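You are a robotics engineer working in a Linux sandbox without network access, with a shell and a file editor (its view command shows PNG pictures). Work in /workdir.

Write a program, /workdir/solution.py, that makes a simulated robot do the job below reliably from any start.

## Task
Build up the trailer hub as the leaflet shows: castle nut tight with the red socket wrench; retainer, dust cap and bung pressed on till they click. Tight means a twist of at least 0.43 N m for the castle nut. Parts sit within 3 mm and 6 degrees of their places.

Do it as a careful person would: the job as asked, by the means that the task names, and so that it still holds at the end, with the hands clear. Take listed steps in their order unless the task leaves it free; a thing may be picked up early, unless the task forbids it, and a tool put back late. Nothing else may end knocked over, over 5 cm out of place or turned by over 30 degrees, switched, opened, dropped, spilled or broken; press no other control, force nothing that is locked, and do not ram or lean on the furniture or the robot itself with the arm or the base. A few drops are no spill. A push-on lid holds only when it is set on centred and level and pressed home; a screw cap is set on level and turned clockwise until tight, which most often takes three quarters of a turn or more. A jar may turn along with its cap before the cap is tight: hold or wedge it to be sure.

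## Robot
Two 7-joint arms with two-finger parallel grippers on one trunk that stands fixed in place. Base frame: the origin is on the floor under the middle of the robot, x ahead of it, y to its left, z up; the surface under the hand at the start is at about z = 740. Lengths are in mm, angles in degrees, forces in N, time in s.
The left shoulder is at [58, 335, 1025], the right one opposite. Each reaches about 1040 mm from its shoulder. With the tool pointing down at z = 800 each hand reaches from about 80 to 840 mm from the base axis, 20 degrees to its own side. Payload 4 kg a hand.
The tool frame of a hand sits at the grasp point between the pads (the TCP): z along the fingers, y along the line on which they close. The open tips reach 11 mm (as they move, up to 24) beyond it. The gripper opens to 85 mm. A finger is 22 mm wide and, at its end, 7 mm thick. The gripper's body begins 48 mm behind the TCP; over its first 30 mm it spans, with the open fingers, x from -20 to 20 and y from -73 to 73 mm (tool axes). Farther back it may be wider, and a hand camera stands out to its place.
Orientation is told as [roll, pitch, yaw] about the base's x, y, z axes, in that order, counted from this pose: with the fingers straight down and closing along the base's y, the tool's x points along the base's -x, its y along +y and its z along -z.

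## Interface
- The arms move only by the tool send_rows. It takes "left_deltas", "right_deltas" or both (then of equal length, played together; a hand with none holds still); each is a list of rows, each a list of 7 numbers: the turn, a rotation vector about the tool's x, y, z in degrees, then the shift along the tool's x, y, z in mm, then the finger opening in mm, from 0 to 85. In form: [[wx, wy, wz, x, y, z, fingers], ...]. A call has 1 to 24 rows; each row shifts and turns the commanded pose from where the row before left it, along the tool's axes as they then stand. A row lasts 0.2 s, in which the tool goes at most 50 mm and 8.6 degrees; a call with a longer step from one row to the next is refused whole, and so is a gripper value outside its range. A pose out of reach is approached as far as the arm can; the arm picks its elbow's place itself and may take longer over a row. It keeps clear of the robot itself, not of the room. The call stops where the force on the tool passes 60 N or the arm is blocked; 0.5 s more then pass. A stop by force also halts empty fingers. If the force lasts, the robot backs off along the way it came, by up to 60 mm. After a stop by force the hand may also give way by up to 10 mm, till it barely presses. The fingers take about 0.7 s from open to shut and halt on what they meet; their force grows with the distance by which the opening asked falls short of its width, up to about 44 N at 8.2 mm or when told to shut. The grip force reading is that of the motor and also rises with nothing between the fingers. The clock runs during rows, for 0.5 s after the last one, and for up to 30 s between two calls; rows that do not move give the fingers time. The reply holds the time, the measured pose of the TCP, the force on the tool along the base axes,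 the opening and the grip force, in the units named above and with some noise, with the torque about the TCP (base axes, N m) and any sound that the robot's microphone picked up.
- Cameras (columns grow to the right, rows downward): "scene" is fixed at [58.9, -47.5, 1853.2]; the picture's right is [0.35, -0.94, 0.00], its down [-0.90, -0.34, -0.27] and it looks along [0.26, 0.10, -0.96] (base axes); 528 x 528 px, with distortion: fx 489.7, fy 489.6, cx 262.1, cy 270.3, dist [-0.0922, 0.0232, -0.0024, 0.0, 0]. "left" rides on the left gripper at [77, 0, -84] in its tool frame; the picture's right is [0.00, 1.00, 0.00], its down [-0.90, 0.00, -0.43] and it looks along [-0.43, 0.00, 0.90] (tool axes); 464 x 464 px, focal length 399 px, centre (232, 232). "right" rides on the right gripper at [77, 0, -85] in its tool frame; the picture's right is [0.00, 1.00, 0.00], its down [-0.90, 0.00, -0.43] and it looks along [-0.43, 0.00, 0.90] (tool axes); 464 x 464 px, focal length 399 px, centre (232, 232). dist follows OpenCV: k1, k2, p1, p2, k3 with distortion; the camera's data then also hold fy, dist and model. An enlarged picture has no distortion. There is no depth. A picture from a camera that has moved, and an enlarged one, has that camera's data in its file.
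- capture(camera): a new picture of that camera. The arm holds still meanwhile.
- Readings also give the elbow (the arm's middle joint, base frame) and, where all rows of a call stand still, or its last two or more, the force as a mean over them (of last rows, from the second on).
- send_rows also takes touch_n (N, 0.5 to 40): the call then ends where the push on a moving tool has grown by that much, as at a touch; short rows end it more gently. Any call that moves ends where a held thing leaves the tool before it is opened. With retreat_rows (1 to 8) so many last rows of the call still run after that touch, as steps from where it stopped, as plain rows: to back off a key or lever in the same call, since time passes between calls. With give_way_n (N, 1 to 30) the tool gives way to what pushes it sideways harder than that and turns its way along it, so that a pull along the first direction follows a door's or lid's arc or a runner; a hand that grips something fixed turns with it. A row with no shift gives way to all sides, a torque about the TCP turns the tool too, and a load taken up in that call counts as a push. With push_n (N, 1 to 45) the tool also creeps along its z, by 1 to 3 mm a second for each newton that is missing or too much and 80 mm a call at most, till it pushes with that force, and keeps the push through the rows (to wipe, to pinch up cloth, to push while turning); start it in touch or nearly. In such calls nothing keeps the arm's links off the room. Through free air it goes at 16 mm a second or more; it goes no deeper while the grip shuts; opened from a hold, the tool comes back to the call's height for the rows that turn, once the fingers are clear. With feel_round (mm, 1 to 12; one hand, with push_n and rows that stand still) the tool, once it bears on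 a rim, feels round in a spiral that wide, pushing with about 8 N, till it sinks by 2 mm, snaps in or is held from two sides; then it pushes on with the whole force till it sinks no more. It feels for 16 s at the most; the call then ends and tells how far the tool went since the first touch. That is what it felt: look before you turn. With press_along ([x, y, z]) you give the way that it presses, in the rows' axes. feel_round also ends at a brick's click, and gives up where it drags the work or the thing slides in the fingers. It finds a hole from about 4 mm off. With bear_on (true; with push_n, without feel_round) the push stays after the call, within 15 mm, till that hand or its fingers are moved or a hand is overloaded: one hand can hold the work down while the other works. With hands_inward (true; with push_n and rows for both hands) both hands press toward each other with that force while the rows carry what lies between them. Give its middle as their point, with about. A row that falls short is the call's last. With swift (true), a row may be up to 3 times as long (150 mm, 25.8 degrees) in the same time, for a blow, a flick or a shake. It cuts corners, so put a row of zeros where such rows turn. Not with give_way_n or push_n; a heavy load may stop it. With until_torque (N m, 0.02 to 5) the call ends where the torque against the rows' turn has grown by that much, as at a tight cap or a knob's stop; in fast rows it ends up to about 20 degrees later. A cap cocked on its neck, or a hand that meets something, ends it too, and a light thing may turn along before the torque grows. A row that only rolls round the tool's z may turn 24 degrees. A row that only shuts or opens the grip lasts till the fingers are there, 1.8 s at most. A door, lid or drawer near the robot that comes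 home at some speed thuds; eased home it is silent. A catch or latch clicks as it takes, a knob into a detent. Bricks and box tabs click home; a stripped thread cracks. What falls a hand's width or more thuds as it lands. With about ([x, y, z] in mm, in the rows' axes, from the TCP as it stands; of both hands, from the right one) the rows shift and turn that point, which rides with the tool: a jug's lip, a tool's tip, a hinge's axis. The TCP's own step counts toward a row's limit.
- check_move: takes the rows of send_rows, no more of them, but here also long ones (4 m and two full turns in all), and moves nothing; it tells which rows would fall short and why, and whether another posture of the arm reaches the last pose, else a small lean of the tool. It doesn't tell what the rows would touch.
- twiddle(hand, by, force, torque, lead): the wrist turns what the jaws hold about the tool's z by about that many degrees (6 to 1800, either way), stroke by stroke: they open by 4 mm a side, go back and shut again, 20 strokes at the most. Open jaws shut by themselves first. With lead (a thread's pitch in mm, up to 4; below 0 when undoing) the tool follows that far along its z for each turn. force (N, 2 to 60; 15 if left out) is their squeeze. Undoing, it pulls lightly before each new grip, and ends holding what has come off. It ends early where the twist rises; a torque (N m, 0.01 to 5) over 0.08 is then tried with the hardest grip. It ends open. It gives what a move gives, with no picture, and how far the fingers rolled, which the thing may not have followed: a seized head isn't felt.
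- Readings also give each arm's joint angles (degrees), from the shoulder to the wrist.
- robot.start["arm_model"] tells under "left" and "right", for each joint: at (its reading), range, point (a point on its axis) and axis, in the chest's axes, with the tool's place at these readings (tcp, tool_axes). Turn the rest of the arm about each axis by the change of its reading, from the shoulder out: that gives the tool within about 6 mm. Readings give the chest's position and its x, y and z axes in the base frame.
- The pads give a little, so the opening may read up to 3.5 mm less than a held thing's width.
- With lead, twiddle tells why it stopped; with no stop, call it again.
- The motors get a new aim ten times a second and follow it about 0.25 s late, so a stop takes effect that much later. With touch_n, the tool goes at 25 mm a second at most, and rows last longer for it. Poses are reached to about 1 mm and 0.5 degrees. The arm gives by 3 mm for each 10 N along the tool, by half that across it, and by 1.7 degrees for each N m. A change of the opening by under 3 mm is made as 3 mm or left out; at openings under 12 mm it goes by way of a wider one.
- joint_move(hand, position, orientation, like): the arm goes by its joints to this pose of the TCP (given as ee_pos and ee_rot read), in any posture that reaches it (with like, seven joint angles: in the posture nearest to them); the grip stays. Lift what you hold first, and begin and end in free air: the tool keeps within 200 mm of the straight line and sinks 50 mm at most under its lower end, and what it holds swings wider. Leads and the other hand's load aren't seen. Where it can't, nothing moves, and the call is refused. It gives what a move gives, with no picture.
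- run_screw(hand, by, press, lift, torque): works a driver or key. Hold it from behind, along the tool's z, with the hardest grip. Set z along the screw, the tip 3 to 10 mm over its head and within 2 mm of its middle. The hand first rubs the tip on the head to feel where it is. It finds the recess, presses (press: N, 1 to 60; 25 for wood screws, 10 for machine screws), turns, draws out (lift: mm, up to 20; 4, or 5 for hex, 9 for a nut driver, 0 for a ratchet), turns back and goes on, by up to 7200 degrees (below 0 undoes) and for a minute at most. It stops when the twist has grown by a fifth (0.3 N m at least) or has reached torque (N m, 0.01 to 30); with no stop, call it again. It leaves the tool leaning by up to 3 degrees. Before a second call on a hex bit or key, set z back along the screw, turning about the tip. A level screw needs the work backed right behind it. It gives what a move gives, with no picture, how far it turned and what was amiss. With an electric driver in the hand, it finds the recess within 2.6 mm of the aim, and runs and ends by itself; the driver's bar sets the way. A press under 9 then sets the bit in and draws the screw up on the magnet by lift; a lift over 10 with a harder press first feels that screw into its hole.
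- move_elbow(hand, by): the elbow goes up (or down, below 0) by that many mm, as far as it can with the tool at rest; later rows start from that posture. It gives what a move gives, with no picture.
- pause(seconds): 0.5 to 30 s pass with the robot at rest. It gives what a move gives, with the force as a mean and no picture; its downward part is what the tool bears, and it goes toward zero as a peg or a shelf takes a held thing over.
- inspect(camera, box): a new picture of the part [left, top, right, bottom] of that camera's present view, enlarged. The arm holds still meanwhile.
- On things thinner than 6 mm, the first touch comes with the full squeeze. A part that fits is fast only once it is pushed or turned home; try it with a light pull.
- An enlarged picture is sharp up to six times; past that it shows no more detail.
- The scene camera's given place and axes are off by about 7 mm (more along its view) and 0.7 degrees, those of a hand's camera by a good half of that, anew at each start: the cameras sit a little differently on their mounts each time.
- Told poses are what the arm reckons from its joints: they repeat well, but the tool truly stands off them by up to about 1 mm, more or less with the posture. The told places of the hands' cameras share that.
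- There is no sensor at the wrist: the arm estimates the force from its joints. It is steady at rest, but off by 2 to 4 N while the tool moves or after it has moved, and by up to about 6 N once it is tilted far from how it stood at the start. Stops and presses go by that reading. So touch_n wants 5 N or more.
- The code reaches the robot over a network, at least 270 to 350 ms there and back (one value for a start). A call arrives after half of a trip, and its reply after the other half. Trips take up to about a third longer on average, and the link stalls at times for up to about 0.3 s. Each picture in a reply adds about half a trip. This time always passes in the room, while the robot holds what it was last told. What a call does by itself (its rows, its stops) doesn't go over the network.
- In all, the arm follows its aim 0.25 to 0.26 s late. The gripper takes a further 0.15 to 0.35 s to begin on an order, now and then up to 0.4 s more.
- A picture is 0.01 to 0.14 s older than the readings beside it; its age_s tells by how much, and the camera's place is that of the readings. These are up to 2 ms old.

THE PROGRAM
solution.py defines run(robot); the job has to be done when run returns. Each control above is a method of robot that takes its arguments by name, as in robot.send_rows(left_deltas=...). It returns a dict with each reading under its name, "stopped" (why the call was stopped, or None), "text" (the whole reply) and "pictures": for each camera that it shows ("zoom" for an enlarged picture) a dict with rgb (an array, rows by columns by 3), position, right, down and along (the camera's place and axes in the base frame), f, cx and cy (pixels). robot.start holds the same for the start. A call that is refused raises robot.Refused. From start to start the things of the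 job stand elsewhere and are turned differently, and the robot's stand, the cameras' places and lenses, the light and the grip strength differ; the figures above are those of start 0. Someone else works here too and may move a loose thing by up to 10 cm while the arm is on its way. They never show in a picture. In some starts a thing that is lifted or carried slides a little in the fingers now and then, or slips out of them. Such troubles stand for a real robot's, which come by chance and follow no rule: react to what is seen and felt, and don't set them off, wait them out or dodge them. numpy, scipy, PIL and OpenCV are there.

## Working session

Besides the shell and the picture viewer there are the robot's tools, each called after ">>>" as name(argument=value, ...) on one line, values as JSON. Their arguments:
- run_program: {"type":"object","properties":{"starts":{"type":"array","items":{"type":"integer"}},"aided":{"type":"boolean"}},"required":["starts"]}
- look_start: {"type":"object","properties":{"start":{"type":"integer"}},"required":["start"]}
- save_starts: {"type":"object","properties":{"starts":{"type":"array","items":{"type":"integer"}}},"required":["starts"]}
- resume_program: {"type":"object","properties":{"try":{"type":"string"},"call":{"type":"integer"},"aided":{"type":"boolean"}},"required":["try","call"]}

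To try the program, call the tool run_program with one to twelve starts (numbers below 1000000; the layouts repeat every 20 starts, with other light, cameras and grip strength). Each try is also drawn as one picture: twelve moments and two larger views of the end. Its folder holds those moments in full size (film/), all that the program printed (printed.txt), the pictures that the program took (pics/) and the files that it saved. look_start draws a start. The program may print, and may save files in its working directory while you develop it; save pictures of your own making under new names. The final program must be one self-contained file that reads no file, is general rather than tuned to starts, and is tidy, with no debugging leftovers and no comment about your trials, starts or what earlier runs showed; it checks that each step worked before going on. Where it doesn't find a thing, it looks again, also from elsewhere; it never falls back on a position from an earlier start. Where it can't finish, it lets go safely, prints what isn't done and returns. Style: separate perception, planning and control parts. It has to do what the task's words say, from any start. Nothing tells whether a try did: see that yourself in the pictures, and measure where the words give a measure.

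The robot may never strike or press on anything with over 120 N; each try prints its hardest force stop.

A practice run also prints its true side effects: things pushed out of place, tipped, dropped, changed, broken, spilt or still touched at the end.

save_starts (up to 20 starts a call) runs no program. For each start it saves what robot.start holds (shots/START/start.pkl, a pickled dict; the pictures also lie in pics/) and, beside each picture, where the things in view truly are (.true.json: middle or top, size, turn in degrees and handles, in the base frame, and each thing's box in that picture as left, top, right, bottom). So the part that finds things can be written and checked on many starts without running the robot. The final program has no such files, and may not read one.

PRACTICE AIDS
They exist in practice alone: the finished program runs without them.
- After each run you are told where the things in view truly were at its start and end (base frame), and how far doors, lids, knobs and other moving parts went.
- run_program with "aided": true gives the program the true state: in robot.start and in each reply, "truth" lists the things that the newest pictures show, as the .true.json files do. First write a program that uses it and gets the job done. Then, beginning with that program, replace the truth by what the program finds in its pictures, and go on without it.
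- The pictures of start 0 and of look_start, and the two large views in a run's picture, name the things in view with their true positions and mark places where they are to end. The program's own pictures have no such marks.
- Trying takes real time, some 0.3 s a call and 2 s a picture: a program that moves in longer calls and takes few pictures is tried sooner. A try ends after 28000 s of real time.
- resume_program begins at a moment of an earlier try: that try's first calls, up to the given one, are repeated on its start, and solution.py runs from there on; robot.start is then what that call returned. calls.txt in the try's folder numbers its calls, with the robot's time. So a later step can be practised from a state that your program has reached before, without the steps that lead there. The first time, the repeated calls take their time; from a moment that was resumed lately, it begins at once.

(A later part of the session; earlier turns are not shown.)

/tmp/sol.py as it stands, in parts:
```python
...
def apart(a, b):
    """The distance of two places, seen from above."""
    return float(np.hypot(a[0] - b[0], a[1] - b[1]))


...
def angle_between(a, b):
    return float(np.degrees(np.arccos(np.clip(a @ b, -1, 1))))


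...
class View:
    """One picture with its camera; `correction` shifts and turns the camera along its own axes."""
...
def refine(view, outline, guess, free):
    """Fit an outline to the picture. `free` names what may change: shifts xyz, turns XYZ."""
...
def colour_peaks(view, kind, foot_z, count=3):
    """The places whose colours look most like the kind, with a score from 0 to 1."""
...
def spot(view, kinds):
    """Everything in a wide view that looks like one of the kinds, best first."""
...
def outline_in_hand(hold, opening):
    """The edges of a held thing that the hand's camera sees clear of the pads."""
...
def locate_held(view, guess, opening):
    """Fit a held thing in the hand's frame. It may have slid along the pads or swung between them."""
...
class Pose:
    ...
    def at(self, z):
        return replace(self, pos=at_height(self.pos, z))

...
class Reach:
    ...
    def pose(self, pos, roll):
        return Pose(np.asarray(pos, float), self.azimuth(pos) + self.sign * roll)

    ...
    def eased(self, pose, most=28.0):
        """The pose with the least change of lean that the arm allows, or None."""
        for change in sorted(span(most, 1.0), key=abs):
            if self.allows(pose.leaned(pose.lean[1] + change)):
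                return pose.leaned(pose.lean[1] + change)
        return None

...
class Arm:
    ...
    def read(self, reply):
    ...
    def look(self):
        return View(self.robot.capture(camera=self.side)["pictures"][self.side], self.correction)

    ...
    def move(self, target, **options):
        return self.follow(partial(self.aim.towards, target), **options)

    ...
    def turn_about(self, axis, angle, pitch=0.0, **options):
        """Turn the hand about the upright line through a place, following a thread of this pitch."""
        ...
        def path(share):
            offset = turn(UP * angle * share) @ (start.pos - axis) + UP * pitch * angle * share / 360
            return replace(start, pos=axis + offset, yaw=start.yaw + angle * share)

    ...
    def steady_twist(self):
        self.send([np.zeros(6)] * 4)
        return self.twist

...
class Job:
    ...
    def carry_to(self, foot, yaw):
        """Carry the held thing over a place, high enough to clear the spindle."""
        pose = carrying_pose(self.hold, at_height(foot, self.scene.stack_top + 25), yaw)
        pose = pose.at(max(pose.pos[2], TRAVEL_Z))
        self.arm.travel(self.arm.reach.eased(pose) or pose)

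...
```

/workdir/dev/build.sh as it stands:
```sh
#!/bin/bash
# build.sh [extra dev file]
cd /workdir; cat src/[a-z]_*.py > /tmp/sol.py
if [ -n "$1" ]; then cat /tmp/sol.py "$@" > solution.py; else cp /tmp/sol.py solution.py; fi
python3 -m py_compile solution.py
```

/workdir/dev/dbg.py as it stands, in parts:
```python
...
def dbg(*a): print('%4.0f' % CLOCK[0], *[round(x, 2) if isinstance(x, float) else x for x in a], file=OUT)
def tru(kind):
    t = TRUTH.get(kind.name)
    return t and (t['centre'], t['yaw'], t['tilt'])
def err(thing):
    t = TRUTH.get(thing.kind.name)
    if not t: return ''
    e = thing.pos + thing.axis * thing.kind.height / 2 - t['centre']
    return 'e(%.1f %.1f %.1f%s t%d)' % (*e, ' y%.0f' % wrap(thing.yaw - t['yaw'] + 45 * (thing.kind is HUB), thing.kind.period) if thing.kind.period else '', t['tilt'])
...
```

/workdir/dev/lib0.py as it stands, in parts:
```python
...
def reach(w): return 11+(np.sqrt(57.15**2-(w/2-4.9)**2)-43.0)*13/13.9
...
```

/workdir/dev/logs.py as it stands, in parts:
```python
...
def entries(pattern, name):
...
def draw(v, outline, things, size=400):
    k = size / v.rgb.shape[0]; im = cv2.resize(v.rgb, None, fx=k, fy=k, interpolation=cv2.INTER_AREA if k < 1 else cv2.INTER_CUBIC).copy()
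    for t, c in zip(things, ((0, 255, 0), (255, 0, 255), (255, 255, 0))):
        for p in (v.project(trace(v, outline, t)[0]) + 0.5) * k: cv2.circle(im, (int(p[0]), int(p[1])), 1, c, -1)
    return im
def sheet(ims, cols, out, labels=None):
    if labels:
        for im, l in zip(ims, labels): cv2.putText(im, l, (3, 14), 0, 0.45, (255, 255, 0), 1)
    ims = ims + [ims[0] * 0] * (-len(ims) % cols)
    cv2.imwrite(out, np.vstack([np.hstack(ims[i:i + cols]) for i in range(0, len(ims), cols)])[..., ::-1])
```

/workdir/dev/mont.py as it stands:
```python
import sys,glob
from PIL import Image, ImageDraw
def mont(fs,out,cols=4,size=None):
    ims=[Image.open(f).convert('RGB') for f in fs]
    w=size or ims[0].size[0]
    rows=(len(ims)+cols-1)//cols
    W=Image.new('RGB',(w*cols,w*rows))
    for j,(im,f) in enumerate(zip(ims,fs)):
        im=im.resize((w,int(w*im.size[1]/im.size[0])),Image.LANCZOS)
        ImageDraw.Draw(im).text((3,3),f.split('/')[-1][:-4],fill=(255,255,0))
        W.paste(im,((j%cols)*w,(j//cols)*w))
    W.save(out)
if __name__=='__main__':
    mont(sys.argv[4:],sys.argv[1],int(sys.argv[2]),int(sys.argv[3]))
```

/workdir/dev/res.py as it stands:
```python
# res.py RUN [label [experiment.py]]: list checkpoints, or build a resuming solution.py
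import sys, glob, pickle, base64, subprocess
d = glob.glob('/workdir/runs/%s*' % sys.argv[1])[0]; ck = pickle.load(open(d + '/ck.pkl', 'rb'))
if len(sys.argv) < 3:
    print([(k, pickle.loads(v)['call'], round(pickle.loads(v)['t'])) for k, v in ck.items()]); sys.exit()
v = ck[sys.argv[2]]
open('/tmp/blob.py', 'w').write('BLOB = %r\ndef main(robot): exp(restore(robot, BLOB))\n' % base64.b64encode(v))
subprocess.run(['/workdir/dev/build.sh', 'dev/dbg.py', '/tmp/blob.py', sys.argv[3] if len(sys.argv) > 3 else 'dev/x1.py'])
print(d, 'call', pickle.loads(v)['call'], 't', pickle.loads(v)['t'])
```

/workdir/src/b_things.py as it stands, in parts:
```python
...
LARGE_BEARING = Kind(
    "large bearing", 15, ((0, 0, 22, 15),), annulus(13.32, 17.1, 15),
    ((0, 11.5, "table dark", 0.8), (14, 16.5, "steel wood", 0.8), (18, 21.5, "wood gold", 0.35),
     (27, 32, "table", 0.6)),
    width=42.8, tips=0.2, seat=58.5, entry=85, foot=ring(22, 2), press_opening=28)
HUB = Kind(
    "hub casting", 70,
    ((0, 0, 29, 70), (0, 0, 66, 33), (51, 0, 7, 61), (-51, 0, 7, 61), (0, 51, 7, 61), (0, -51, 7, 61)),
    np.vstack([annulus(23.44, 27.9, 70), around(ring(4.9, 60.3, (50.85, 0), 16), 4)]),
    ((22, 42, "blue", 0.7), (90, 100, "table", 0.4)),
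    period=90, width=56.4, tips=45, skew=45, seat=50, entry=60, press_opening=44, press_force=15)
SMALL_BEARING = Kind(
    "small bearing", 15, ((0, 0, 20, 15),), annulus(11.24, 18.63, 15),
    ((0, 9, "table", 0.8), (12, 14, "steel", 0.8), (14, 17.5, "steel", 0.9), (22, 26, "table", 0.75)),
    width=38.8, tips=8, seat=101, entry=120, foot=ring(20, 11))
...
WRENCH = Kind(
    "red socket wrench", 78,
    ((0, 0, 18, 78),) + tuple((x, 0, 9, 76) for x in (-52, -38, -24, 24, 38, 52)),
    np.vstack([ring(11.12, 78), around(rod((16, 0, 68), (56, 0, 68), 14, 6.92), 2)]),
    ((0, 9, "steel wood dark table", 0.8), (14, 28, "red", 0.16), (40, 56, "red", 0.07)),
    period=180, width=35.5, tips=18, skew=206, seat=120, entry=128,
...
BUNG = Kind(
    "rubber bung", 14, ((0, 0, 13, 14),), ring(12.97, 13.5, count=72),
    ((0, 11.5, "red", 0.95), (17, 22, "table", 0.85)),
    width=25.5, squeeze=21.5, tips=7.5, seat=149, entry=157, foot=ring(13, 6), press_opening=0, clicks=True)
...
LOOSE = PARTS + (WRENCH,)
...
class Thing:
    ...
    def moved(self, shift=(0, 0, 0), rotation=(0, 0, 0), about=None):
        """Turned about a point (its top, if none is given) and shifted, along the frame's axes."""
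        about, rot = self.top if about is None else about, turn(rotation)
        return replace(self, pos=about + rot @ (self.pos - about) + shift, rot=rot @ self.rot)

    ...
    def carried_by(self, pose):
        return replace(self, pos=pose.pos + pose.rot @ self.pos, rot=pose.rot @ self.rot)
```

```bash
cd /workdir; for s in 0 1 3 7 8; do echo "--- $s"; awk '/== wrench/,/== nut ret/' runs/033_start$s/dbg.txt | awk '/turned/{ n++; if ($4>0.8 || $3-l>9 || l-$3>9) {printf "%s:%s ", $3,$4; l=$3}; next} /stop \[/{printf "STOP "; next} /lowered|felt|eased|  hold|grasp/{print ""; printf "%s | ", substr($0,1,110)}'; echo; done
```

```text
--- 0

 657   grasp right [ 556.9 -113.5  740. ] roll 165 lean 0.0 gap 57 | 
 668   grasp right [ 552.7 -115.1  740. ] roll 166 lean 0.0 gap 59 | 
 701   hold 0.94 [-0.5  0.2 -0.9] e(-1.1 -0.4 0.6 y-1 t0) | 
 711   lowered 135.1 [  0.4   0.3 -13.9] [-1.2  1.3 -3.2] e(-2.8 0.2 -23.9 y-1 t0) | STOP 
 718   felt 121.2 [ -1.6  -0.3 -27.9] [-2.  -0.7  3.9] | -32.5:-0.13 -60.6:-0.14 -88.4:-0.11 -116.7:-0.16 -144.8:-0.07 -172.7:0.01 -200.7:-0.12 -228.7:0.12 STOP STOP -238.1:0.01 STOP STOP STOP STOP STOP STOP STOP -248.5:-0.18 STOP STOP STOP STOP STOP STOP STOP STOP STOP STOP STOP STOP -257.9:-0.3 STOP STOP STOP STOP STOP STOP STOP STOP STOP STOP STOP STOP STOP STOP STOP STOP STOP STOP STOP STOP STOP STOP STOP STOP -267.3:-0.02 STOP STOP STOP STOP STOP STOP STOP STOP STOP STOP STOP STOP STOP STOP STOP STOP STOP STOP STOP STOP STOP STOP STOP STOP STOP STOP STOP STOP STOP STOP -276.5:0.17 STOP STOP STOP STOP STOP STOP STOP STOP STOP STOP STOP STOP STOP STOP 
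1062   eased -278.5 -0.35 [-1.2  1.1 -3.6] | 
1064   hold 0.89 [ 1.8 -0.8 -0.8] e(0.3 -1.7 1.0 y-1 t0) | 
1077   hold 0.86 [ 0.1  0.4 -0.2] e(-1.0 -0.0 1.8 y-1 t1) | 
1086   lowered 133.9 [  0.8  -0.1 -15.1] [-1.7  0.8 -1.2] e(-0.4 -0.1 -23.1 y-1 t1) | STOP 
1094   felt 120.1 [ -2.3  -1.  -28.8] [-2.9 -0.6  3.3] | STOP 20.1:0.03 STOP 19.2:1.14 
1107   eased 22.9 -0.02 [-1.4  0.9 -3.4] | 
1108   hold 0.82 [-0.7 -0.4  0.4] e(-0.8 -0.6 1.6 y-0 t0) | 
1116   hold 0.95 [2.  1.7 0.4] e(2.6 0.5 1.1 y-2 t2) | 
1124   hold 0.88 [-0.   0.2 -0.5] e(2.1 0.5 0.1 y-2 t0) | 
--- 1

 680   grasp right [ 691.6 -318.8  740. ] roll 141 lean 0.0 gap 51 | 
 688   grasp right [ 693.5 -318.3  740. ] roll 141 lean 0.0 gap 50 | 
 714   hold 0.91 [ 3.1  0.5 -0.4] e(-2.2 1.8 0.4 y0 t0) | 
 723   lowered 121.2 [ -0.9   0.6 -27.8] [-3.8 -2.8 -0.8] e(0.2 1.1 -38.8 y-0 t0) | -45.2:0.14 -73.1:0.19 -101.3:0.17 -129.1:0.28 -157.3:0.12 -185.5:0.25 -213.8:0.09 -241.9:0.23 -269.8:0.28 -295.7:0.1 
 799   eased -294.4 0.02 [-4.2 -5.6 -0.7] | 
 801   hold 0.92 [-1.6  1.   0.3] e(-1.3 0.5 -0.2 y-1 t0) | 
 814   hold 0.91 [ 1.6 -0.6 -0.7] e(-2.5 2.0 0.6 y-0 t0) | 
 823   lowered 134.2 [  0.2  -0.1 -14.9] [ 0.  -1.7 -0.9] e(-0.7 1.5 -24.8 y-0 t0) | STOP 
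 830   felt 119.9 [ -1.6  -0.3 -29.1] [-1.2 -1.3  3.5] | -23.5:-0.16 -51.1:0.01 STOP -67.3:-0.18 STOP STOP STOP STOP STOP STOP STOP STOP STOP -76.8:-0.01 STOP STOP STOP STOP STOP STOP STOP STOP STOP STOP STOP STOP STOP STOP STOP -86.5:0.18 STOP STOP STOP STOP STOP STOP STOP STOP STOP STOP STOP STOP STOP STOP STOP STOP STOP STOP STOP STOP STOP STOP STOP STOP STOP STOP STOP STOP -95.8:0.2 STOP STOP STOP STOP STOP STOP STOP STOP STOP STOP STOP STOP STOP STOP STOP STOP STOP STOP STOP STOP STOP STOP STOP STOP STOP STOP STOP STOP STOP STOP STOP STOP STOP STOP STOP STOP -104.9:0.4 STOP STOP STOP STOP STOP STOP STOP STOP STOP STOP STOP STOP STOP STOP STOP STOP STOP STOP STOP STOP STOP STOP STOP STOP STOP STOP STOP STOP -110.4:1.02 
1194   eased -107.2 -0.22 [-0.7 -0.4 -2.1] | 
1196   hold 0.88 [-1.5 -2.2 -0.1] e(-0.9 3.0 0.9 y0 t0) | 
1201   hold 0.94 [-0.7  0.1 -0.3] e(1.4 2.4 0.5 y0 t1) | 
1210   hold 0.82 [-0.4 -0.4  0. ] e(1.0 1.9 0.8 y0 t1) | 
--- 3

 666   grasp right [ 596.  -335.3  740. ] roll 134 lean 0.0 gap 55 | 
 675   grasp right [ 596.2 -335.5  740. ] roll 134 lean 0.0 gap 58 | 
 706   hold 0.93 [ 1.7  1.  -0.8] e(-0.7 2.2 0.1 y-1 t0) | 
 716   lowered 135.6 [  0.2  -0.1 -13.4] [-1.6  1.4 -2. ] e(0.8 0.1 -25.4 y-1 t0) | 
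 736   felt 120.2 [ -1.2   1.1 -28.8] [0.6 4.  7.2] | -64.9:0.13 -92.9:0.14 -120.9:0.09 -149.0:0.17 -177.1:-0.04 -205.1:0.12 -233.4:-0.04 -261.3:-0.01 -289.4:-0.09 
 807   eased -295.2 -0.05 [2.  5.3 3.1] | 
 810   hold 0.92 [-1.3 -0.1 -1.8] e(-1.4 -0.6 0.7 y-1 t0) | 
 823   hold 0.93 [ 1.3  0.4 -0.1] e(-1.4 1.5 0.8 y-1 t0) | 
 827   lowered 134.0 [ -0.3   0.3 -15. ] [-0.4  0.4 -1.4] e(-0.8 0.5 -24.0 y-1 t0) | STOP 
 834   felt 119.7 [ -1.5   1.1 -29.3] [-2.4  0.2  5.1] | -25.1:0.01 -53.1:-0.03 -81.2:0.05 -109.1:0.16 STOP -128.5:-0.02 STOP STOP STOP STOP STOP STOP STOP -138.4:-0.08 STOP STOP STOP STOP STOP STOP STOP STOP STOP STOP -147.9:-0.07 STOP STOP STOP STOP STOP STOP STOP STOP STOP STOP STOP STOP STOP STOP STOP STOP STOP STOP STOP STOP STOP STOP STOP STOP -157.0:0.32 STOP STOP STOP STOP STOP STOP STOP STOP -160.2:0.94 
1025   eased -157.0 0.01 [-0.1  0.5 -3.9] | 
1027   hold 0.86 [-1.5 -1.9  0.2] e(0.6 0.9 0.2 y-1 t1) | 
1032   hold 0.99 [0.2 0.3 1. ] e(0.8 1.2 0.1 y-1 t0) | 
1040   hold 0.92 [-0.2 -0.3 -1.2] e(0.8 1.7 0.2 y-1 t0) | 
--- 7

 661   grasp right [ 529.5 -260.3  740. ] roll 160 lean 0.0 gap 68 | 
 667   grasp right [ 530.5 -260.   740. ] roll 160 lean 0.0 gap 68 | 
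 694   hold 0.93 [2.  0.5 0.3] e(-2.3 1.8 0.1 y0 t0) | 
 701   lowered 134.8 [  0.4  -0.1 -14.2] [ 0.8 -1.   0.2] e(-1.1 -0.6 -25.2 y0 t0) | STOP 
 708   felt 117.9 [ -2.1   1.  -31. ] [ 0.  -1.3  5. ] | -59.3:-0.14 -87.3:-0.06 -115.4:-0.06 -143.6:0.0 -171.3:0.04 -199.4:-0.01 -227.6:-0.12 -255.6:-0.1 -283.9:-0.18 -298.0:-0.01 
 788   eased -296.6 -0.06 [ 2.2 -1.8 -0.5] | 
 790   hold 0.91 [-1.7  0.2 -3.9] e(-1.7 -0.0 0.7 y0 t0) | 
 802   hold 0.93 [ 1.1  0.  -0.5] e(-2.5 1.5 0.1 y-0 t0) | 
 808   lowered 134.0 [  1.    0.5 -14.9] [-0.2 -1.5  0.6] e(0.4 1.9 -25.0 y0 t0) | STOP 
 815   felt 119.9 [ -1.7  -0.3 -29. ] [-1.4 -2.3  6.6] | -26.3:0.23 -54.4:0.11 -82.0:0.17 STOP -94.5:0.19 STOP STOP STOP STOP STOP STOP STOP STOP STOP -103.8:0.12 STOP STOP STOP STOP STOP -107.9:1.32 
 893   eased -104.8 0.08 [-1.2 -1.1  0. ] | 
 895   hold 0.91 [-0.9 -1.3  0.3] e(-0.2 2.8 -0.0 y-1 t1) | 
 899   hold 0.92 [-0.6  0.1 -0.5] e(1.3 2.3 0.3 y-1 t1) | 
 907   hold 0.9 [ 0.1 -0.4  0. ] e(1.4 1.4 0.7 y-1 t1) | 
--- 8

 690   grasp right [ 481.6 -419.3  740. ] roll 97 lean 0.0 gap 25 | 
 695   grasp right [ 476.9 -414.   740. ] roll 98 lean 0.0 gap 24 | 
 726   hold 0.95 [ 1.9 -1.1 -0.3] e(0.1 -1.2 0.4 y0 t0) | 
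 735   lowered 134.6 [ -0.2   0.6 -14.4] [-0.4 -0.4 -1. ] e(1.9 -0.1 -23.4 y0 t0) | STOP 
 742   felt 120.1 [ -2.2   0.6 -28.9] [-1.2 -3.1  6.2] | -25.1:-0.01 -53.0:-0.02 -80.9:-0.03 -109.2:-0.11 -137.2:-0.11 -165.0:-0.1 -193.4:-0.08 -221.2:-0.09 -249.2:-0.04 -277.1:-0.15 -301.2:-0.04 
 824   eased -300.0 -0.21 [-2.2 -1.   4.3] | 
 826   hold 0.95 [ 0.9  0.3 -0.6] e(0.3 -2.6 0.3 y-0 t0) | 
 839   hold 0.93 [-1.3 -0.6 -0.1] e(-0.7 -1.6 -0.1 y-0 t1) | 
 848   lowered 133.3 [ -0.1   0.1 -15.7] [-0.8 -1.5 -2.1] e(-3.0 -0.6 -25.7 y0 t1) | STOP 
 854   felt 119.8 [ -1.6   0.3 -29.2] [-2.3 -2.6  4.8] | -29.0:-0.01 -56.6:0.25 STOP STOP STOP STOP STOP STOP STOP -65.7:-0.18 STOP STOP STOP STOP STOP STOP STOP STOP STOP STOP STOP STOP STOP STOP STOP -75.1:-0.04 STOP STOP STOP STOP STOP STOP STOP STOP STOP STOP STOP STOP STOP STOP STOP STOP STOP STOP STOP STOP STOP STOP STOP STOP -84.3:0.16 STOP STOP STOP STOP STOP STOP STOP STOP STOP STOP STOP STOP STOP STOP STOP STOP STOP STOP STOP STOP STOP STOP STOP STOP STOP STOP STOP STOP STOP STOP STOP STOP -93.6:0.34 STOP STOP STOP STOP STOP STOP STOP STOP STOP STOP STOP STOP STOP STOP STOP STOP STOP STOP STOP STOP STOP STOP STOP STOP STOP STOP STOP STOP STOP STOP STOP STOP STOP STOP STOP STOP STOP STOP STOP STOP STOP STOP STOP STOP STOP STOP STOP STOP STOP -102.7:0.38 STOP STOP STOP -103.9:1.1 
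1267   eased -99.9 -0.12 [-1.8 -0.6 -1.8] | 
1269   hold 0.89 [-0.4  0.8 -1.1] e(0.1 0.5 0.6 y0 t0) | 
1274   hold 0.95 [0.1 0.8 0.1] e(1.0 -0.1 0.8 y0 t1) | 
1282   hold 0.9 [0.7 0.5 0.7] e(0.6 -0.1 -0.6 y-0 t1) | 
```

```bash
cd /workdir; python3 dev/res.py 033_start7 | tr ')' '\n' | grep -i 'wrench\|bung\|seal'; cat > dev/x1.py <<'E'
def exp(job):
    arm = job.arm
    socket, idle = job.hold.carried_by(arm.pose).pos, arm.steady_twist()
    dbg('idle', idle, arm.pose.yaw)
    arm.turn_about(socket, -75, turn_step=4)
    for i in range(40):
        arm.turn_about(socket, -1.5); t0 = arm.twist
        t = arm.steady_twist()
        if i % 3 == 0: arm.look()
        dbg(round(arm.aim.yaw, 1), round(arm.pose.yaw, 1), round(t0, 2), round(t, 2), arm.force, tru(WRENCH)[1] if i % 3 == 0 else '', tru(HUB)[1] if i % 3 == 0 else '')
        if t > 1.9: break
    for i in range(6):
        arm.turn_about(socket, 1.5); dbg('back', round(arm.pose.yaw, 1), round(arm.steady_twist(), 2))
E
python3 dev/res.py 033_start7 pull_wrench_red_socket_wrench+
```

```text
[('fit_grease_seal', 44, 92
, ('lower_onto_spindle_grease_seal', 58, 118
, ('seat_grease_seal', 70, 137
, ('lower_onto_spindle_red_socket_wrench', 350, 687
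, ('pull_wrench_red_socket_wrench', 363, 709
, ('lower_onto_spindle_red_socket_wrench+', 387, 790
, ('pull_wrench_red_socket_wrench+', 399, 816
, ('put_back_red_socket_wrench', 441, 895
, ('fit_rubber_bung', 527, 1028
, ('lower_onto_spindle_rubber_bung', 549, 1064
, ('seat_rubber_bung', 559, 1078
/workdir/runs/033_start7 call 399 t 815.6
```

>>> resume_program(try="033_start7", call=399, aided=true)

```text
start 7: the program ran to its end; ended at 909 s after 78 calls; force stops 0; side effects: axle wrench is still touched; picture: runs/034_start7/film.png
truly, at the start (base frame, mm): grease seal middle [332.0, -4.0, 744.0], turned -108.0 degrees; large bearing middle [403.0, 82.0, 747.0], turned -60.0 degrees; hub casting middle [538.0, 218.0, 775.0], turned 77.0 degrees; small bearing middle [404.0, 272.0, 747.0], turned 67.0 degrees; spindle washer middle [370.0, -190.0, 760.0], turned -90.0 degrees; castle nut middle [620.0, -114.0, 747.0], turned 34.0 degrees; nut retainer middle [436.0, -322.0, 746.0], turned -72.0 degrees; dust cap middle [374.0, -427.0, 759.0], turned 113.0 degrees; rubber bung middle [307.0, -105.0, 747.0], turned 136.0 degrees; red socket wrench middle [531.0, -262.0, 779.0], turned -124.0 degrees; trailer hub leaflet middle [773.0, -162.0, 873.0], turned -86.0 degrees
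truly, at the end (base frame, mm): hub casting middle [480.0, -50.0, 825.0], turned 90.0 degrees; small bearing middle [480.0, -50.0, 848.0], turned 23.0 degrees; spindle washer middle [480.0, -51.0, 857.0], turned -110.0 degrees; nut retainer middle [436.0, -322.0, 746.0], turned -72.0 degrees; dust cap middle [374.0, -427.0, 759.0], turned 113.0 degrees; rubber bung middle [307.0, -105.0, 747.0], turned 136.0 degrees; red socket wrench middle [479.0, -50.0, 898.0], turned -72.0 degrees; trailer hub leaflet middle [773.0, -162.0, 873.0], turned -86.0 degrees
```

```bash
cd /workdir; cat runs/034*/dbg.txt
```

```text
 819 idle 0.03 1.6
 826 -74.9 -74.8 0.44 0.35 [6.1 0.4 3.8] -49.0 91.0
 829 -76.4 -76.3 0.27 0.21 [4.8 1.  4.4]  
 832 -77.9 -77.6 0.36 0.28 [5.5 2.1 4.5]  
 834 -79.4 -79.2 0.37 0.29 [4.  0.7 4.8] -54.0 91.0
 837 -80.9 -80.5 0.31 0.22 [5.1 0.8 3.5]  
 840 -82.4 -81.8 0.37 0.28 [4.4 1.9 3.6]  
 842 -83.9 -83.5 0.38 0.32 [5.9 0.5 4.3] -58.0 91.0
 846 -85.4 -84.8 0.26 0.16 [6.5 0.4 4. ]  
 848 -86.9 -86.6 0.48 0.32 [ 6.3 -0.1  3. ]  
 851 -88.4 -87.9 0.43 0.27 [5.2 2.1 3.4] -62.0 91.0
 854 -89.9 -89.4 0.38 0.21 [5.9 1.6 3. ]  
 856 -91.4 -90.8 0.36 0.22 [ 6.4 -0.3  3.3]  
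 859 -92.9 -92.4 0.42 0.25 [ 7.4 -0.1  2.7] -66.0 91.0
 862 -94.4 -94.1 0.4 0.23 [6.1 0.  2.8]  
 864 -95.9 -95.3 0.53 0.34 [ 4.8 -0.6  2.9]  
 867 -97.4 -97.0 0.52 0.31 [ 5.5 -1.   3.3] -70.0 91.0
 870 -98.9 -98.1 0.56 0.38 [ 5.1 -0.1  1.8]  
 872 -100.4 -99.9 0.58 0.36 [4.2 1.  2.2]  
 875 -101.9 -101.5 0.52 0.3 [4.4 0.3 3.7] -74.0 91.0
 878 -103.4 -103.0 0.53 0.37 [5.9 0.2 3. ]  
 880 -104.9 -104.4 0.47 0.32 [ 4.4 -1.1  3.8]  
 883 -106.4 -106.0 0.44 0.26 [ 4.6 -1.2  5.3] -75.0 91.0
 886 -107.9 -107.0 0.54 0.54 [4.3 0.1 4.7]  
 888 -109.4 -107.8 0.99 1.0 [ 5.7 -0.7  2.5]  
 891 -110.9 -108.0 1.61 1.63 [ 5.7 -1.7  2.4] -76.0 90.0
 894 -112.4 -108.2 2.46 2.45 [ 5.9 -2.6  2.4]  
 897 back -108.1 1.75
 899 back -107.9 0.97
 902 back -107.7 0.25
 904 back -106.7 -0.1
 907 back -105.3 0.05
 909 back -103.7 -0.06
```

```bash
cd /workdir; cat > dev/x1.py <<'E'
def exp(job):
    arm = job.arm; arm.carrying = False
    def rep(s):
        arm.look(); dbg(s, arm.pose.pos, arm.pose.lean, arm.opening, tru(LARGE_BEARING), err(job.hold.carried_by(arm.pose)))
    rep('start')
    arm.read(arm.robot.pause(seconds=5.0)); rep('paused')
    for z in (830, 880, 930, 960):
        arm.move(arm.reach.eased(arm.aim.at(z)), step=30.0); rep('up')
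    job.carry_to(job.axis, arm.reach.pose(job.axis, 180).yaw); rep('carried')
E
python3 dev/res.py 033_start5 lower_onto_spindle_large_bearing; python3 dev/res.py 033_start6 | tr ')' '\n' | tail -4; tail -32 runs/033_start5/calls.txt | head -3;  grep -n '28[0-9]\.[0-9] s\|29[0-9]\.[0-9] s' runs/033_start5/calls.txt
```

```text
/workdir/runs/033_start5 call 153 t 289.7
, ('fit_small_bearing', 196, 354
, ('lower_onto_spindle_small_bearing', 210, 380
, ('fit_small_bearing+', 214, 385
]
178 330.9 s send_rows
179 331.2 s capture
180 334.2 s send_rows
146:146 280.9 s send_rows
147:147 281.9 s send_rows
148:148 282.9 s send_rows
149:149 283.9 s send_rows
150:150 285.0 s send_rows
151:151 286.0 s send_rows
152:152 288.1 s send_rows
153:153 289.7 s send_rows
154:154 291.7 s send_rows
155:155 293.3 s send_rows
156:156 294.9 s send_rows
157:157 295.2 s capture
158:158 296.6 s send_rows
159:159 298.0 s send_rows
160:160 298.3 s capture
```

>>> resume_program(try="033_start5", call=153, aided=true)

```text
start 5: the program ran to its end; ended at 313 s after 18 calls; force stops 0; side effects: none; picture: runs/035_start5/film.png
truly, at the start (base frame, mm): grease seal middle [305.0, 168.0, 744.0], turned -99.0 degrees; large bearing middle [272.0, 343.0, 747.0], turned 162.0 degrees; hub casting middle [459.0, 186.0, 775.0], turned 55.0 degrees; small bearing middle [350.0, 325.0, 747.0], turned -85.0 degrees; spindle washer middle [320.0, -140.0, 760.0], turned -90.0 degrees; castle nut middle [580.0, 5.0, 747.0], turned 58.0 degrees; nut retainer middle [471.0, -163.0, 746.0], turned 110.0 degrees; dust cap middle [299.0, -274.0, 759.0], turned -4.0 degrees; rubber bung middle [544.0, -67.0, 747.0], turned 47.0 degrees; red socket wrench middle [564.0, -317.0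, 779.0], turned -89.0 degrees; trailer hub leaflet middle [744.0, 8.0, 873.0], turned -85.0 degrees
truly, at the end (base frame, mm): grease seal middle [430.0, 0.0, 794.0], turned -125.0 degrees; large bearing middle [381.0, 354.0, 747.0], turned -47.0 degrees; hub casting middle [459.0, 186.0, 775.0], turned 55.0 degrees; small bearing middle [350.0, 322.0, 747.0], turned -86.0 degrees; spindle washer middle [320.0, -140.0, 760.0], turned -90.0 degrees; nut retainer middle [471.0, -163.0, 746.0], turned 110.0 degrees; dust cap middle [299.0, -274.0, 759.0], turned -4.0 degrees; rubber bung middle [544.0, -67.0, 747.0], turned 47.0 degrees; trailer hub leaflet middle [744.0, 8.0, 873.0], turned -85.0 degrees; red socket wrench middle [564.0, -317.0, 779.0], turned -89.0 degrees
```

```bash
cd /workdir; cat runs/035*/dbg.txt; ls runs/033_start6/pics | grep png | tail -32 | tr '\n' ' '
```

```text
 291 start [290.9 391.6 787.7] [-0.  -4.7 -0. ] 41.9 ([288.0, 391.0, 772.0], 163.0, 0) e(1.4 0.8 0.1 t0)
 298 paused [290.9 391.6 787.7] [-0.  -4.7 -0. ] 41.9 ([288.0, 391.0, 772.0], 163.0, 0) e(1.4 0.8 0.1 t0)
 300 up [291.2 391.  830.3] [ 0.3 -5.2  0. ] 41.9 ([288.0, 391.0, 814.0], 163.0, 1) e(1.6 0.3 0.7 t1)
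 302 up [291.4 391.3 880.4] [ 0.2 -5.2 -0. ] 41.9 ([288.0, 391.0, 864.0], 163.0, 0) e(1.8 0.5 0.8 t0)
 303 up [291.9 391.6 931.3] [ 0.  -8.7  0. ] 41.9 ([288.0, 392.0, 915.0], 163.0, 4) e(1.3 -0.1 0.8 t4)
 305 up [291.9 390.9 959.7] [  0.  -11.9  -0. ] 41.9 ([287.0, 391.0, 945.0], 163.0, 7) e(1.5 0.3 -0.6 t7)
 307     ['heard: thud']
 307    stop [360.  337.8 960. ] [ 1.6 -0.9 -0.8] stopped in row 3 (left hand): the held thing left the tool; the commanded pose is now the 
 307    posture [360.  337.8 960. ] [432.4  -0.9 960. ] [  3.8  12.6   3.3 110.5   2.3  67.4  13.1]
 312 carried [433.   -1.6 961.5] [-0.  -4.7 -0. ] 0.0 ([381.0, 354.0, 747.0], -47.0, 180) e(50.9 -354.6 198.9 t180)
187_left.png 190_zoom.png 207_left.png 214_zoom.png 230_zoom.png 234_left.png 237_zoom.png 250_left.png 253_left.png 255_left.png 257_left.png 260_left.png 263_right.png 265_right.png 267_right.png 269_right.png 271_right.png 274_right.png 276_right.png 278_right.png 281_left.png 283_left.png 285_left.png 287_left.png 290_left.png 292_left.png 294_left.png 296_left.png 299_right.png 301_right.png 303_right.png 305_right.png 
```

```bash
cd /workdir; ls runs/033_start2/pics | grep zoom.png | tail -1; python3 dev/mont.py /tmp/m.png 3 500 runs/033_start6/pics/250_left.png runs/033_start6/pics/260_left.png $(ls runs/033_start2/pics/*zoom.png | tail -1); cat > /tmp/t.py <<'E'
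import sys, json; sys.path.insert(0,'/workdir/dev')
from logs import *
def load(p):
    j=json.load(open(p+'.json')); j['rgb']=cv2.imread(p+'.png')[...,::-1].copy(); return j
for n in (250,253,255,257,260,281,283,285,287):
    v=View(load('/workdir/runs/033_start6/pics/%d_left'%n))
    print(n,[(p,round(c,2)) for p,c in colour_peaks(v,SMALL_BEARING,740)],[(t.kind.name,t.pos,round(t.match,2)) for t in spot(v,LOOSE[3:]) if apart(t.pos,(414,161))<30])
E
python3 /tmp/t.py
```

```text
063_zoom.png
250 [] []
253 [] []
255 [] []
257 [] []
260 [(array([406.5, 116.2, 740. ]), 0.23)] []
281 [(array([407.2, 117. , 740. ]), 0.24)] []
283 [] []
285 [] []
287 [(array([405.8, 115.5, 740. ]), 0.27)] []
```

View /tmp/m.png

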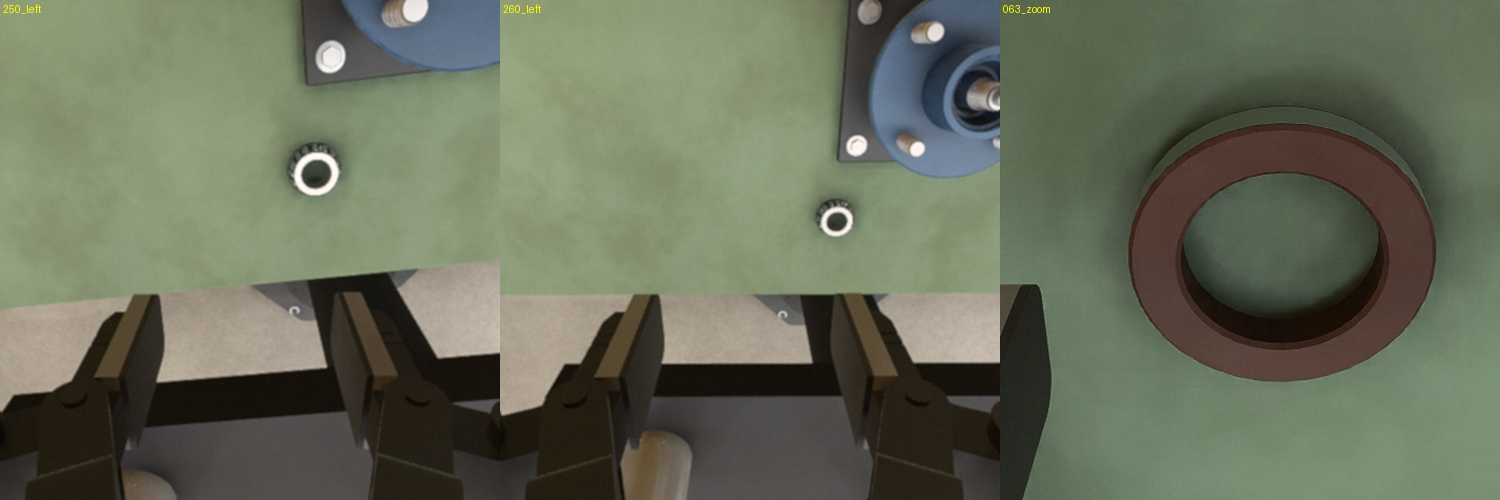

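```bash
cd /workdir; cat > /tmp/t.py <<'E'
import sys; sys.path.insert(0,'/workdir/dev')
from logs import *
from collections import defaultdict
R=defaultdict(list); ims=[]; seen=set()
for d,v,a,tr,t in entries('033*','locate_held'):
    g=a[0]; k=g.kind
    if (d,k) in seen: continue
    seen.add((d,k))
    s=locate_held(v,*a); o=outline_in_hand(*a); s2=refine(v,o,s,'xyzYZ' if k.period else 'xyzY')
    R[k.name].append('%s %.2f %.0f'%(s.pos-g.pos,s.match,angle_between(s2.axis,g.axis)))
    if k is WRENCH: ims.append(draw(v,o,[g.moved((0,(s.pos-g.pos)[1],0)),s],500))
for k,l in R.items(): print(k[:8],' | '.join(l))
sheet(ims[:3],3,'/tmp/h.png')
E
python3 /tmp/t.py
```

```text
grease s [ 0.8  0.1 -1.1] 0.89 2 | [-1.  -0.5  0. ] 0.71 2 | [-1.1 -0.3  0.4] 0.80 2 | [-0.2  0.   1.1] 0.74 2 | [-2.3 -0.8  3.2] 0.72 3 | [-1.2 -0.3  1.3] 0.81 2 | [-0.4  0.4  0.3] 0.74 2
large be [ 0.5  0.2 -0.4] 0.95 1 | [-0.2 -0.7 -0.5] 0.98 1 | [ 0.7  0.1 -0. ] 0.93 1 | [ 1.  -0.4 -0.1] 0.94 1 | [-0.1 -0.2 -0.3] 0.97 1 | [ 0.   0.1 -0.1] 0.98 1
hub cast [0.5 1.  0.2] 0.83 0 | [ 0.2 -0.5 -0.8] 0.84 0 | [ 0.2  0.2 -0.9] 0.81 0 | [ 0.1 -0.3 -0.3] 0.76 0 | [ 0.1 -0.4 -0.2] 0.82 0 | [ 0.5  0.2 -0.4] 0.90 0
small be [ 0.7  0.1 -0.5] 0.86 0 | [-0.4 -0.8 -0.8] 0.89 0 | [-0.3  0.5  0.1] 0.88 0 | [-0.3  0.4 -0.4] 0.88 0 | [-0.4  0.6 -0.8] 0.90 0
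spindle  [-0.4  0.4 -0.6] 0.97 0 | [ 0.4 -0.5 -0.7] 0.95 0 | [-0.5  0.3 -0.2] 0.97 0 | [ 0.  -0.1  0.1] 0.96 0 | [-0.4  0.5 -0.2] 0.97 0
castle n [ 0.5 -0.1 -0.7] 0.95 0 | [ 1.1  0.4 -1.2] 0.97 0 | [0.7 0.3 0.1] 0.92 0 | [ 1.7  1.  -1.4] 0.94 1 | [-1.5 -1.2 -0.9] 0.92 0
red sock [-0.5  0.2 -0.9] 0.94 0 | [ 3.1  0.5 -0.4] 0.91 0 | [ 1.7  1.  -0.8] 0.93 0 | [2.  0.5 0.3] 0.93 0 | [ 1.9 -1.1 -0.3] 0.95 0
nut reta [-0.8  1.5  0.1] 0.94 0 | [-0.9 -0.9  0.2] 0.91 0 | [ 1.  -1.2 -0.1] 0.94 1 | [ 0.3 -1.2  0.4] 0.86 0 | [-2.   1.2  0.5] 0.87 0
dust cap [ 1.8  1.9 -1.7] 0.87 0 | [ 0.8 -0.8 -1.3] 0.88 0 | [ 1.3 -0.8 -0.9] 0.85 0 | [ 1.4 -0.7 -1.2] 0.87 0 | [ 0.3  1.1 -0.3] 0.91 0
rubber b [-0.3  1.4  0.8] 0.88 0 | [-4.4 -0.7  1.9] 0.92 28 | [-6.6 -0.7  1.8] 0.91 30 | [-5.8 -0.2  1.8] 0.85 30 | [-6.6  0.5  1.8] 0.94 29
```

View /tmp/h.png

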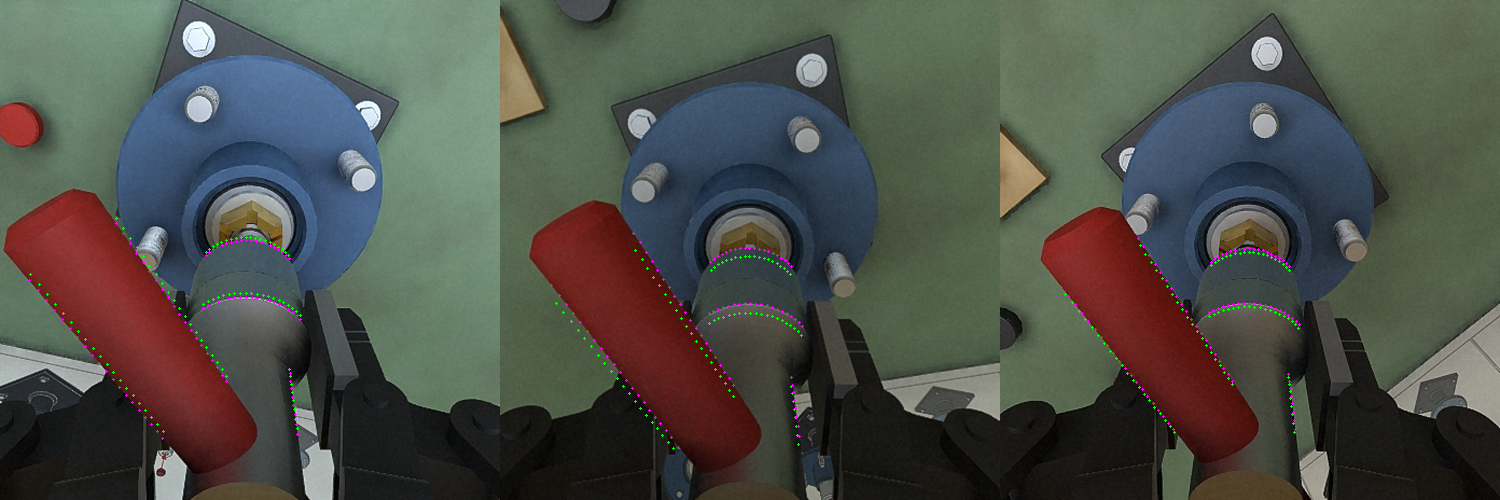

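```bash
cd /workdir; for s in 0 1 3 7 8; do grep -h 'axis right' runs/033_start$s/dbg.txt; awk '/== wrench/,0' runs/033_start$s/dbg.txt | grep '  hold\|  close' | cut -c6-70 | tr '\n' '|'; echo; done; cat > /tmp/t.py <<'E'
import sys; sys.path.insert(0,'/workdir/dev')
from logs import *
ims=[]; seen=set()
for d,v,a,tr,t in entries('033*','locate_held'):
    g=a[0]; k=g.kind
    if (d,k) in seen or k not in (BUNG,): continue
    seen.add((d,k))
    s=locate_held(v,*a); o=outline_in_hand(*a); print(tr[k.name]['tilt'],a[1])
    ims.append(draw(v,o,[refine(v,o,g,'xy'),s],500))
sheet(ims[:3],3,'/tmp/h.png')
E
python3 /tmp/t.py
```

```text
  64 axis right [480.8 150.  740. ] -1.19
  close 0.99 e(1.4 -0.7 0.0 y-2 t0) moved [ 0.7 -0.6  0. ]|  hold 0.94 [-0.5  0.2 -0.9] e(-1.1 -0.4 0.6 y-1 t0)|  hold 0.89 [ 1.8 -0.8 -0.8] e(0.3 -1.7 1.0 y-1 t0)|  hold 0.86 [ 0.1  0.4 -0.2] e(-1.0 -0.0 1.8 y-1 t1)|  hold 0.82 [-0.7 -0.4  0.4] e(-0.8 -0.6 1.6 y-0 t0)|  hold 0.95 [2.  1.7 0.4] e(2.6 0.5 1.1 y-2 t2)|  hold 0.88 [-0.   0.2 -0.5] e(2.1 0.5 0.1 y-2 t0)|  close 0.98 e(1.5 -0.8 0.0 t0) moved [ 0.4 -0.2  0. ]|  hold 0.94 [-0.8  1.5  0.1] e(1.2 -0.1 0.2 t0)|  close 0.95 e(1.7 0.6 0.0 t0) moved [ 0.8 -0.3  0. ]|  hold 0.87 [ 1.8  1.9 -1.7] e(1.8 -0.1 0.8 t1)|  close 0.99 e(0.8 -0.6 0.0 t0) moved [ 0.2 -1.2  0. ]|  hold 0.88 [-0.3  1.4  0.8] e(1.7 0.2 -0.1 t0)|
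  62 axis right [579.1  51.4 740. ] -0.28
  close 0.99 e(-0.2 0.8 0.0 y0 t0) moved [0.4 0.1 0. ]|  hold 0.91 [ 3.1  0.5 -0.4] e(-2.2 1.8 0.4 y0 t0)|  hold 0.92 [-1.6  1.   0.3] e(-1.3 0.5 -0.2 y-1 t0)|  hold 0.91 [ 1.6 -0.6 -0.7] e(-2.5 2.0 0.6 y-0 t0)|  hold 0.88 [-1.5 -2.2 -0.1] e(-0.9 3.0 0.9 y0 t0)|  hold 0.94 [-0.7  0.1 -0.3] e(1.4 2.4 0.5 y0 t1)|  hold 0.82 [-0.4 -0.4  0. ] e(1.0 1.9 0.8 y0 t1)|  close 0.99 e(-0.8 1.0 0.0 t0) moved [ 0.2 -0.2  0. ]|  hold 0.91 [-0.9 -0.9  0.2] e(-1.4 1.3 -0.5 t0)|  close 1.0 e(-0.3 0.7 0.0 t0) moved [ 0.3 -0.5  0. ]|  hold 0.88 [ 0.8 -0.8 -1.3] e(-0.2 1.3 0.7 t0)|  close 0.93 e(-0.0 0.5 0.0 t0) moved [ 0.4 -0.3  0. ]|  hold 0.92 [-4.4 -0.7  1.9] e(-1.5 0.8 -1.9 t0)|
  64 axis right [529.5   0.1 740. ] -0.7
  close 0.99 e(-0.2 0.8 0.0 y-1 t0) moved [0.6 0.2 0. ]|  hold 0.93 [ 1.7  1.  -0.8] e(-0.7 2.2 0.1 y-1 t0)|  hold 0.92 [-1.3 -0.1 -1.8] e(-1.4 -0.6 0.7 y-1 t0)|  hold 0.93 [ 1.3  0.4 -0.1] e(-1.4 1.5 0.8 y-1 t0)|  hold 0.86 [-1.5 -1.9  0.2] e(0.6 0.9 0.2 y-1 t1)|  hold 0.99 [0.2 0.3 1. ] e(0.8 1.2 0.1 y-1 t0)|  hold 0.92 [-0.2 -0.3 -1.2] e(0.8 1.7 0.2 y-1 t0)|  close 1.0 e(-1.0 1.2 0.0 t0) moved [0.2 0.4 0. ]|  hold 0.94 [ 1.  -1.2 -0.1] e(-0.2 1.1 -0.1 t0)|  close 0.94 e(-1.4 0.0 0.0 t0) moved [-0.2 -0.   0. ]|  hold 0.85 [ 1.3 -0.8 -0.9] e(0.4 0.5 0.3 t0)|  close 0.99 e(-0.2 1.6 0.0 t0) moved [1.1 0.7 0. ]|  hold 0.91 [-6.6 -0.7  1.8] e(-1.2 -0.9 -2.1 t1)|
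  64 axis right [479.4 -48.7 740. ] -0.19
  close 0.97 e(-0.3 2.0 0.0 y-1 t0) moved [ 0.2 -0.   0. ]|  hold 0.93 [2.  0.5 0.3] e(-2.3 1.8 0.1 y0 t0)|  hold 0.91 [-1.7  0.2 -3.9] e(-1.7 -0.0 0.7 y0 t0)|  hold 0.93 [ 1.1  0.  -0.5] e(-2.5 1.5 0.1 y-0 t0)|  hold 0.91 [-0.9 -1.3  0.3] e(-0.2 2.8 -0.0 y-1 t1)|  hold 0.92 [-0.6  0.1 -0.5] e(1.3 2.3 0.3 y-1 t1)|  hold 0.9 [ 0.1 -0.4  0. ] e(1.4 1.4 0.7 y-1 t1)|  close 0.99 e(0.0 1.5 0.0 t0) moved [ 0.1 -0.2  0. ]|  hold 0.86 [ 0.3 -1.2  0.4] e(-1.2 1.5 -1.0 t0)|  close 1.0 e(-0.4 0.9 0.0 t0) moved [-0.2 -0.1  0. ]|  hold 0.87 [ 1.4 -0.7 -1.2] e(-0.2 1.6 0.9 t0)|  close 0.97 e(0.1 0.1 0.0 t0) moved [-0.8 -0.9  0. ]|  hold 0.85 [-5.8 -0.2  1.8] e(-1.7 1.5 -3.0 t1)|
  65 axis right [531.1 -51.5 740. ] 0.05
  close 0.96 e(0.7 -0.9 0.0 y0 t0) moved [-0.1  0.1  0. ]|  hold 0.95 [ 1.9 -1.1 -0.3] e(0.1 -1.2 0.4 y0 t0)|  hold 0.95 [ 0.9  0.3 -0.6] e(0.3 -2.6 0.3 y-0 t0)|  hold 0.93 [-1.3 -0.6 -0.1] e(-0.7 -1.6 -0.1 y-0 t1)|  hold 0.89 [-0.4  0.8 -1.1] e(0.1 0.5 0.6 y0 t0)|  hold 0.95 [0.1 0.8 0.1] e(1.0 -0.1 0.8 y0 t1)|  hold 0.9 [0.7 0.5 0.7] e(0.6 -0.1 -0.6 y-0 t1)|  close 1.0 e(0.8 -1.8 0.0 t0) moved [-0.3 -0.   0. ]|  hold 0.87 [-2.   1.2  0.5] e(0.8 -1.3 -0.9 t0)|  close 1.0 e(0.6 -1.9 0.0 t0) moved [-0.3  0.4  0. ]|  hold 0.91 [ 0.3  1.1 -0.3] e(0.5 -1.5 0.4 t1)|  close 1.0 e(0.8 -1.3 0.0 t0) moved [-0.4  0.3  0. ]|  hold 0.94 [-6.6  0.5  1.8] e(-0.7 -2.0 -2.8 t1)|
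0 25.7
0 25.5
1 25.6
1 25.5
1 25.5
```

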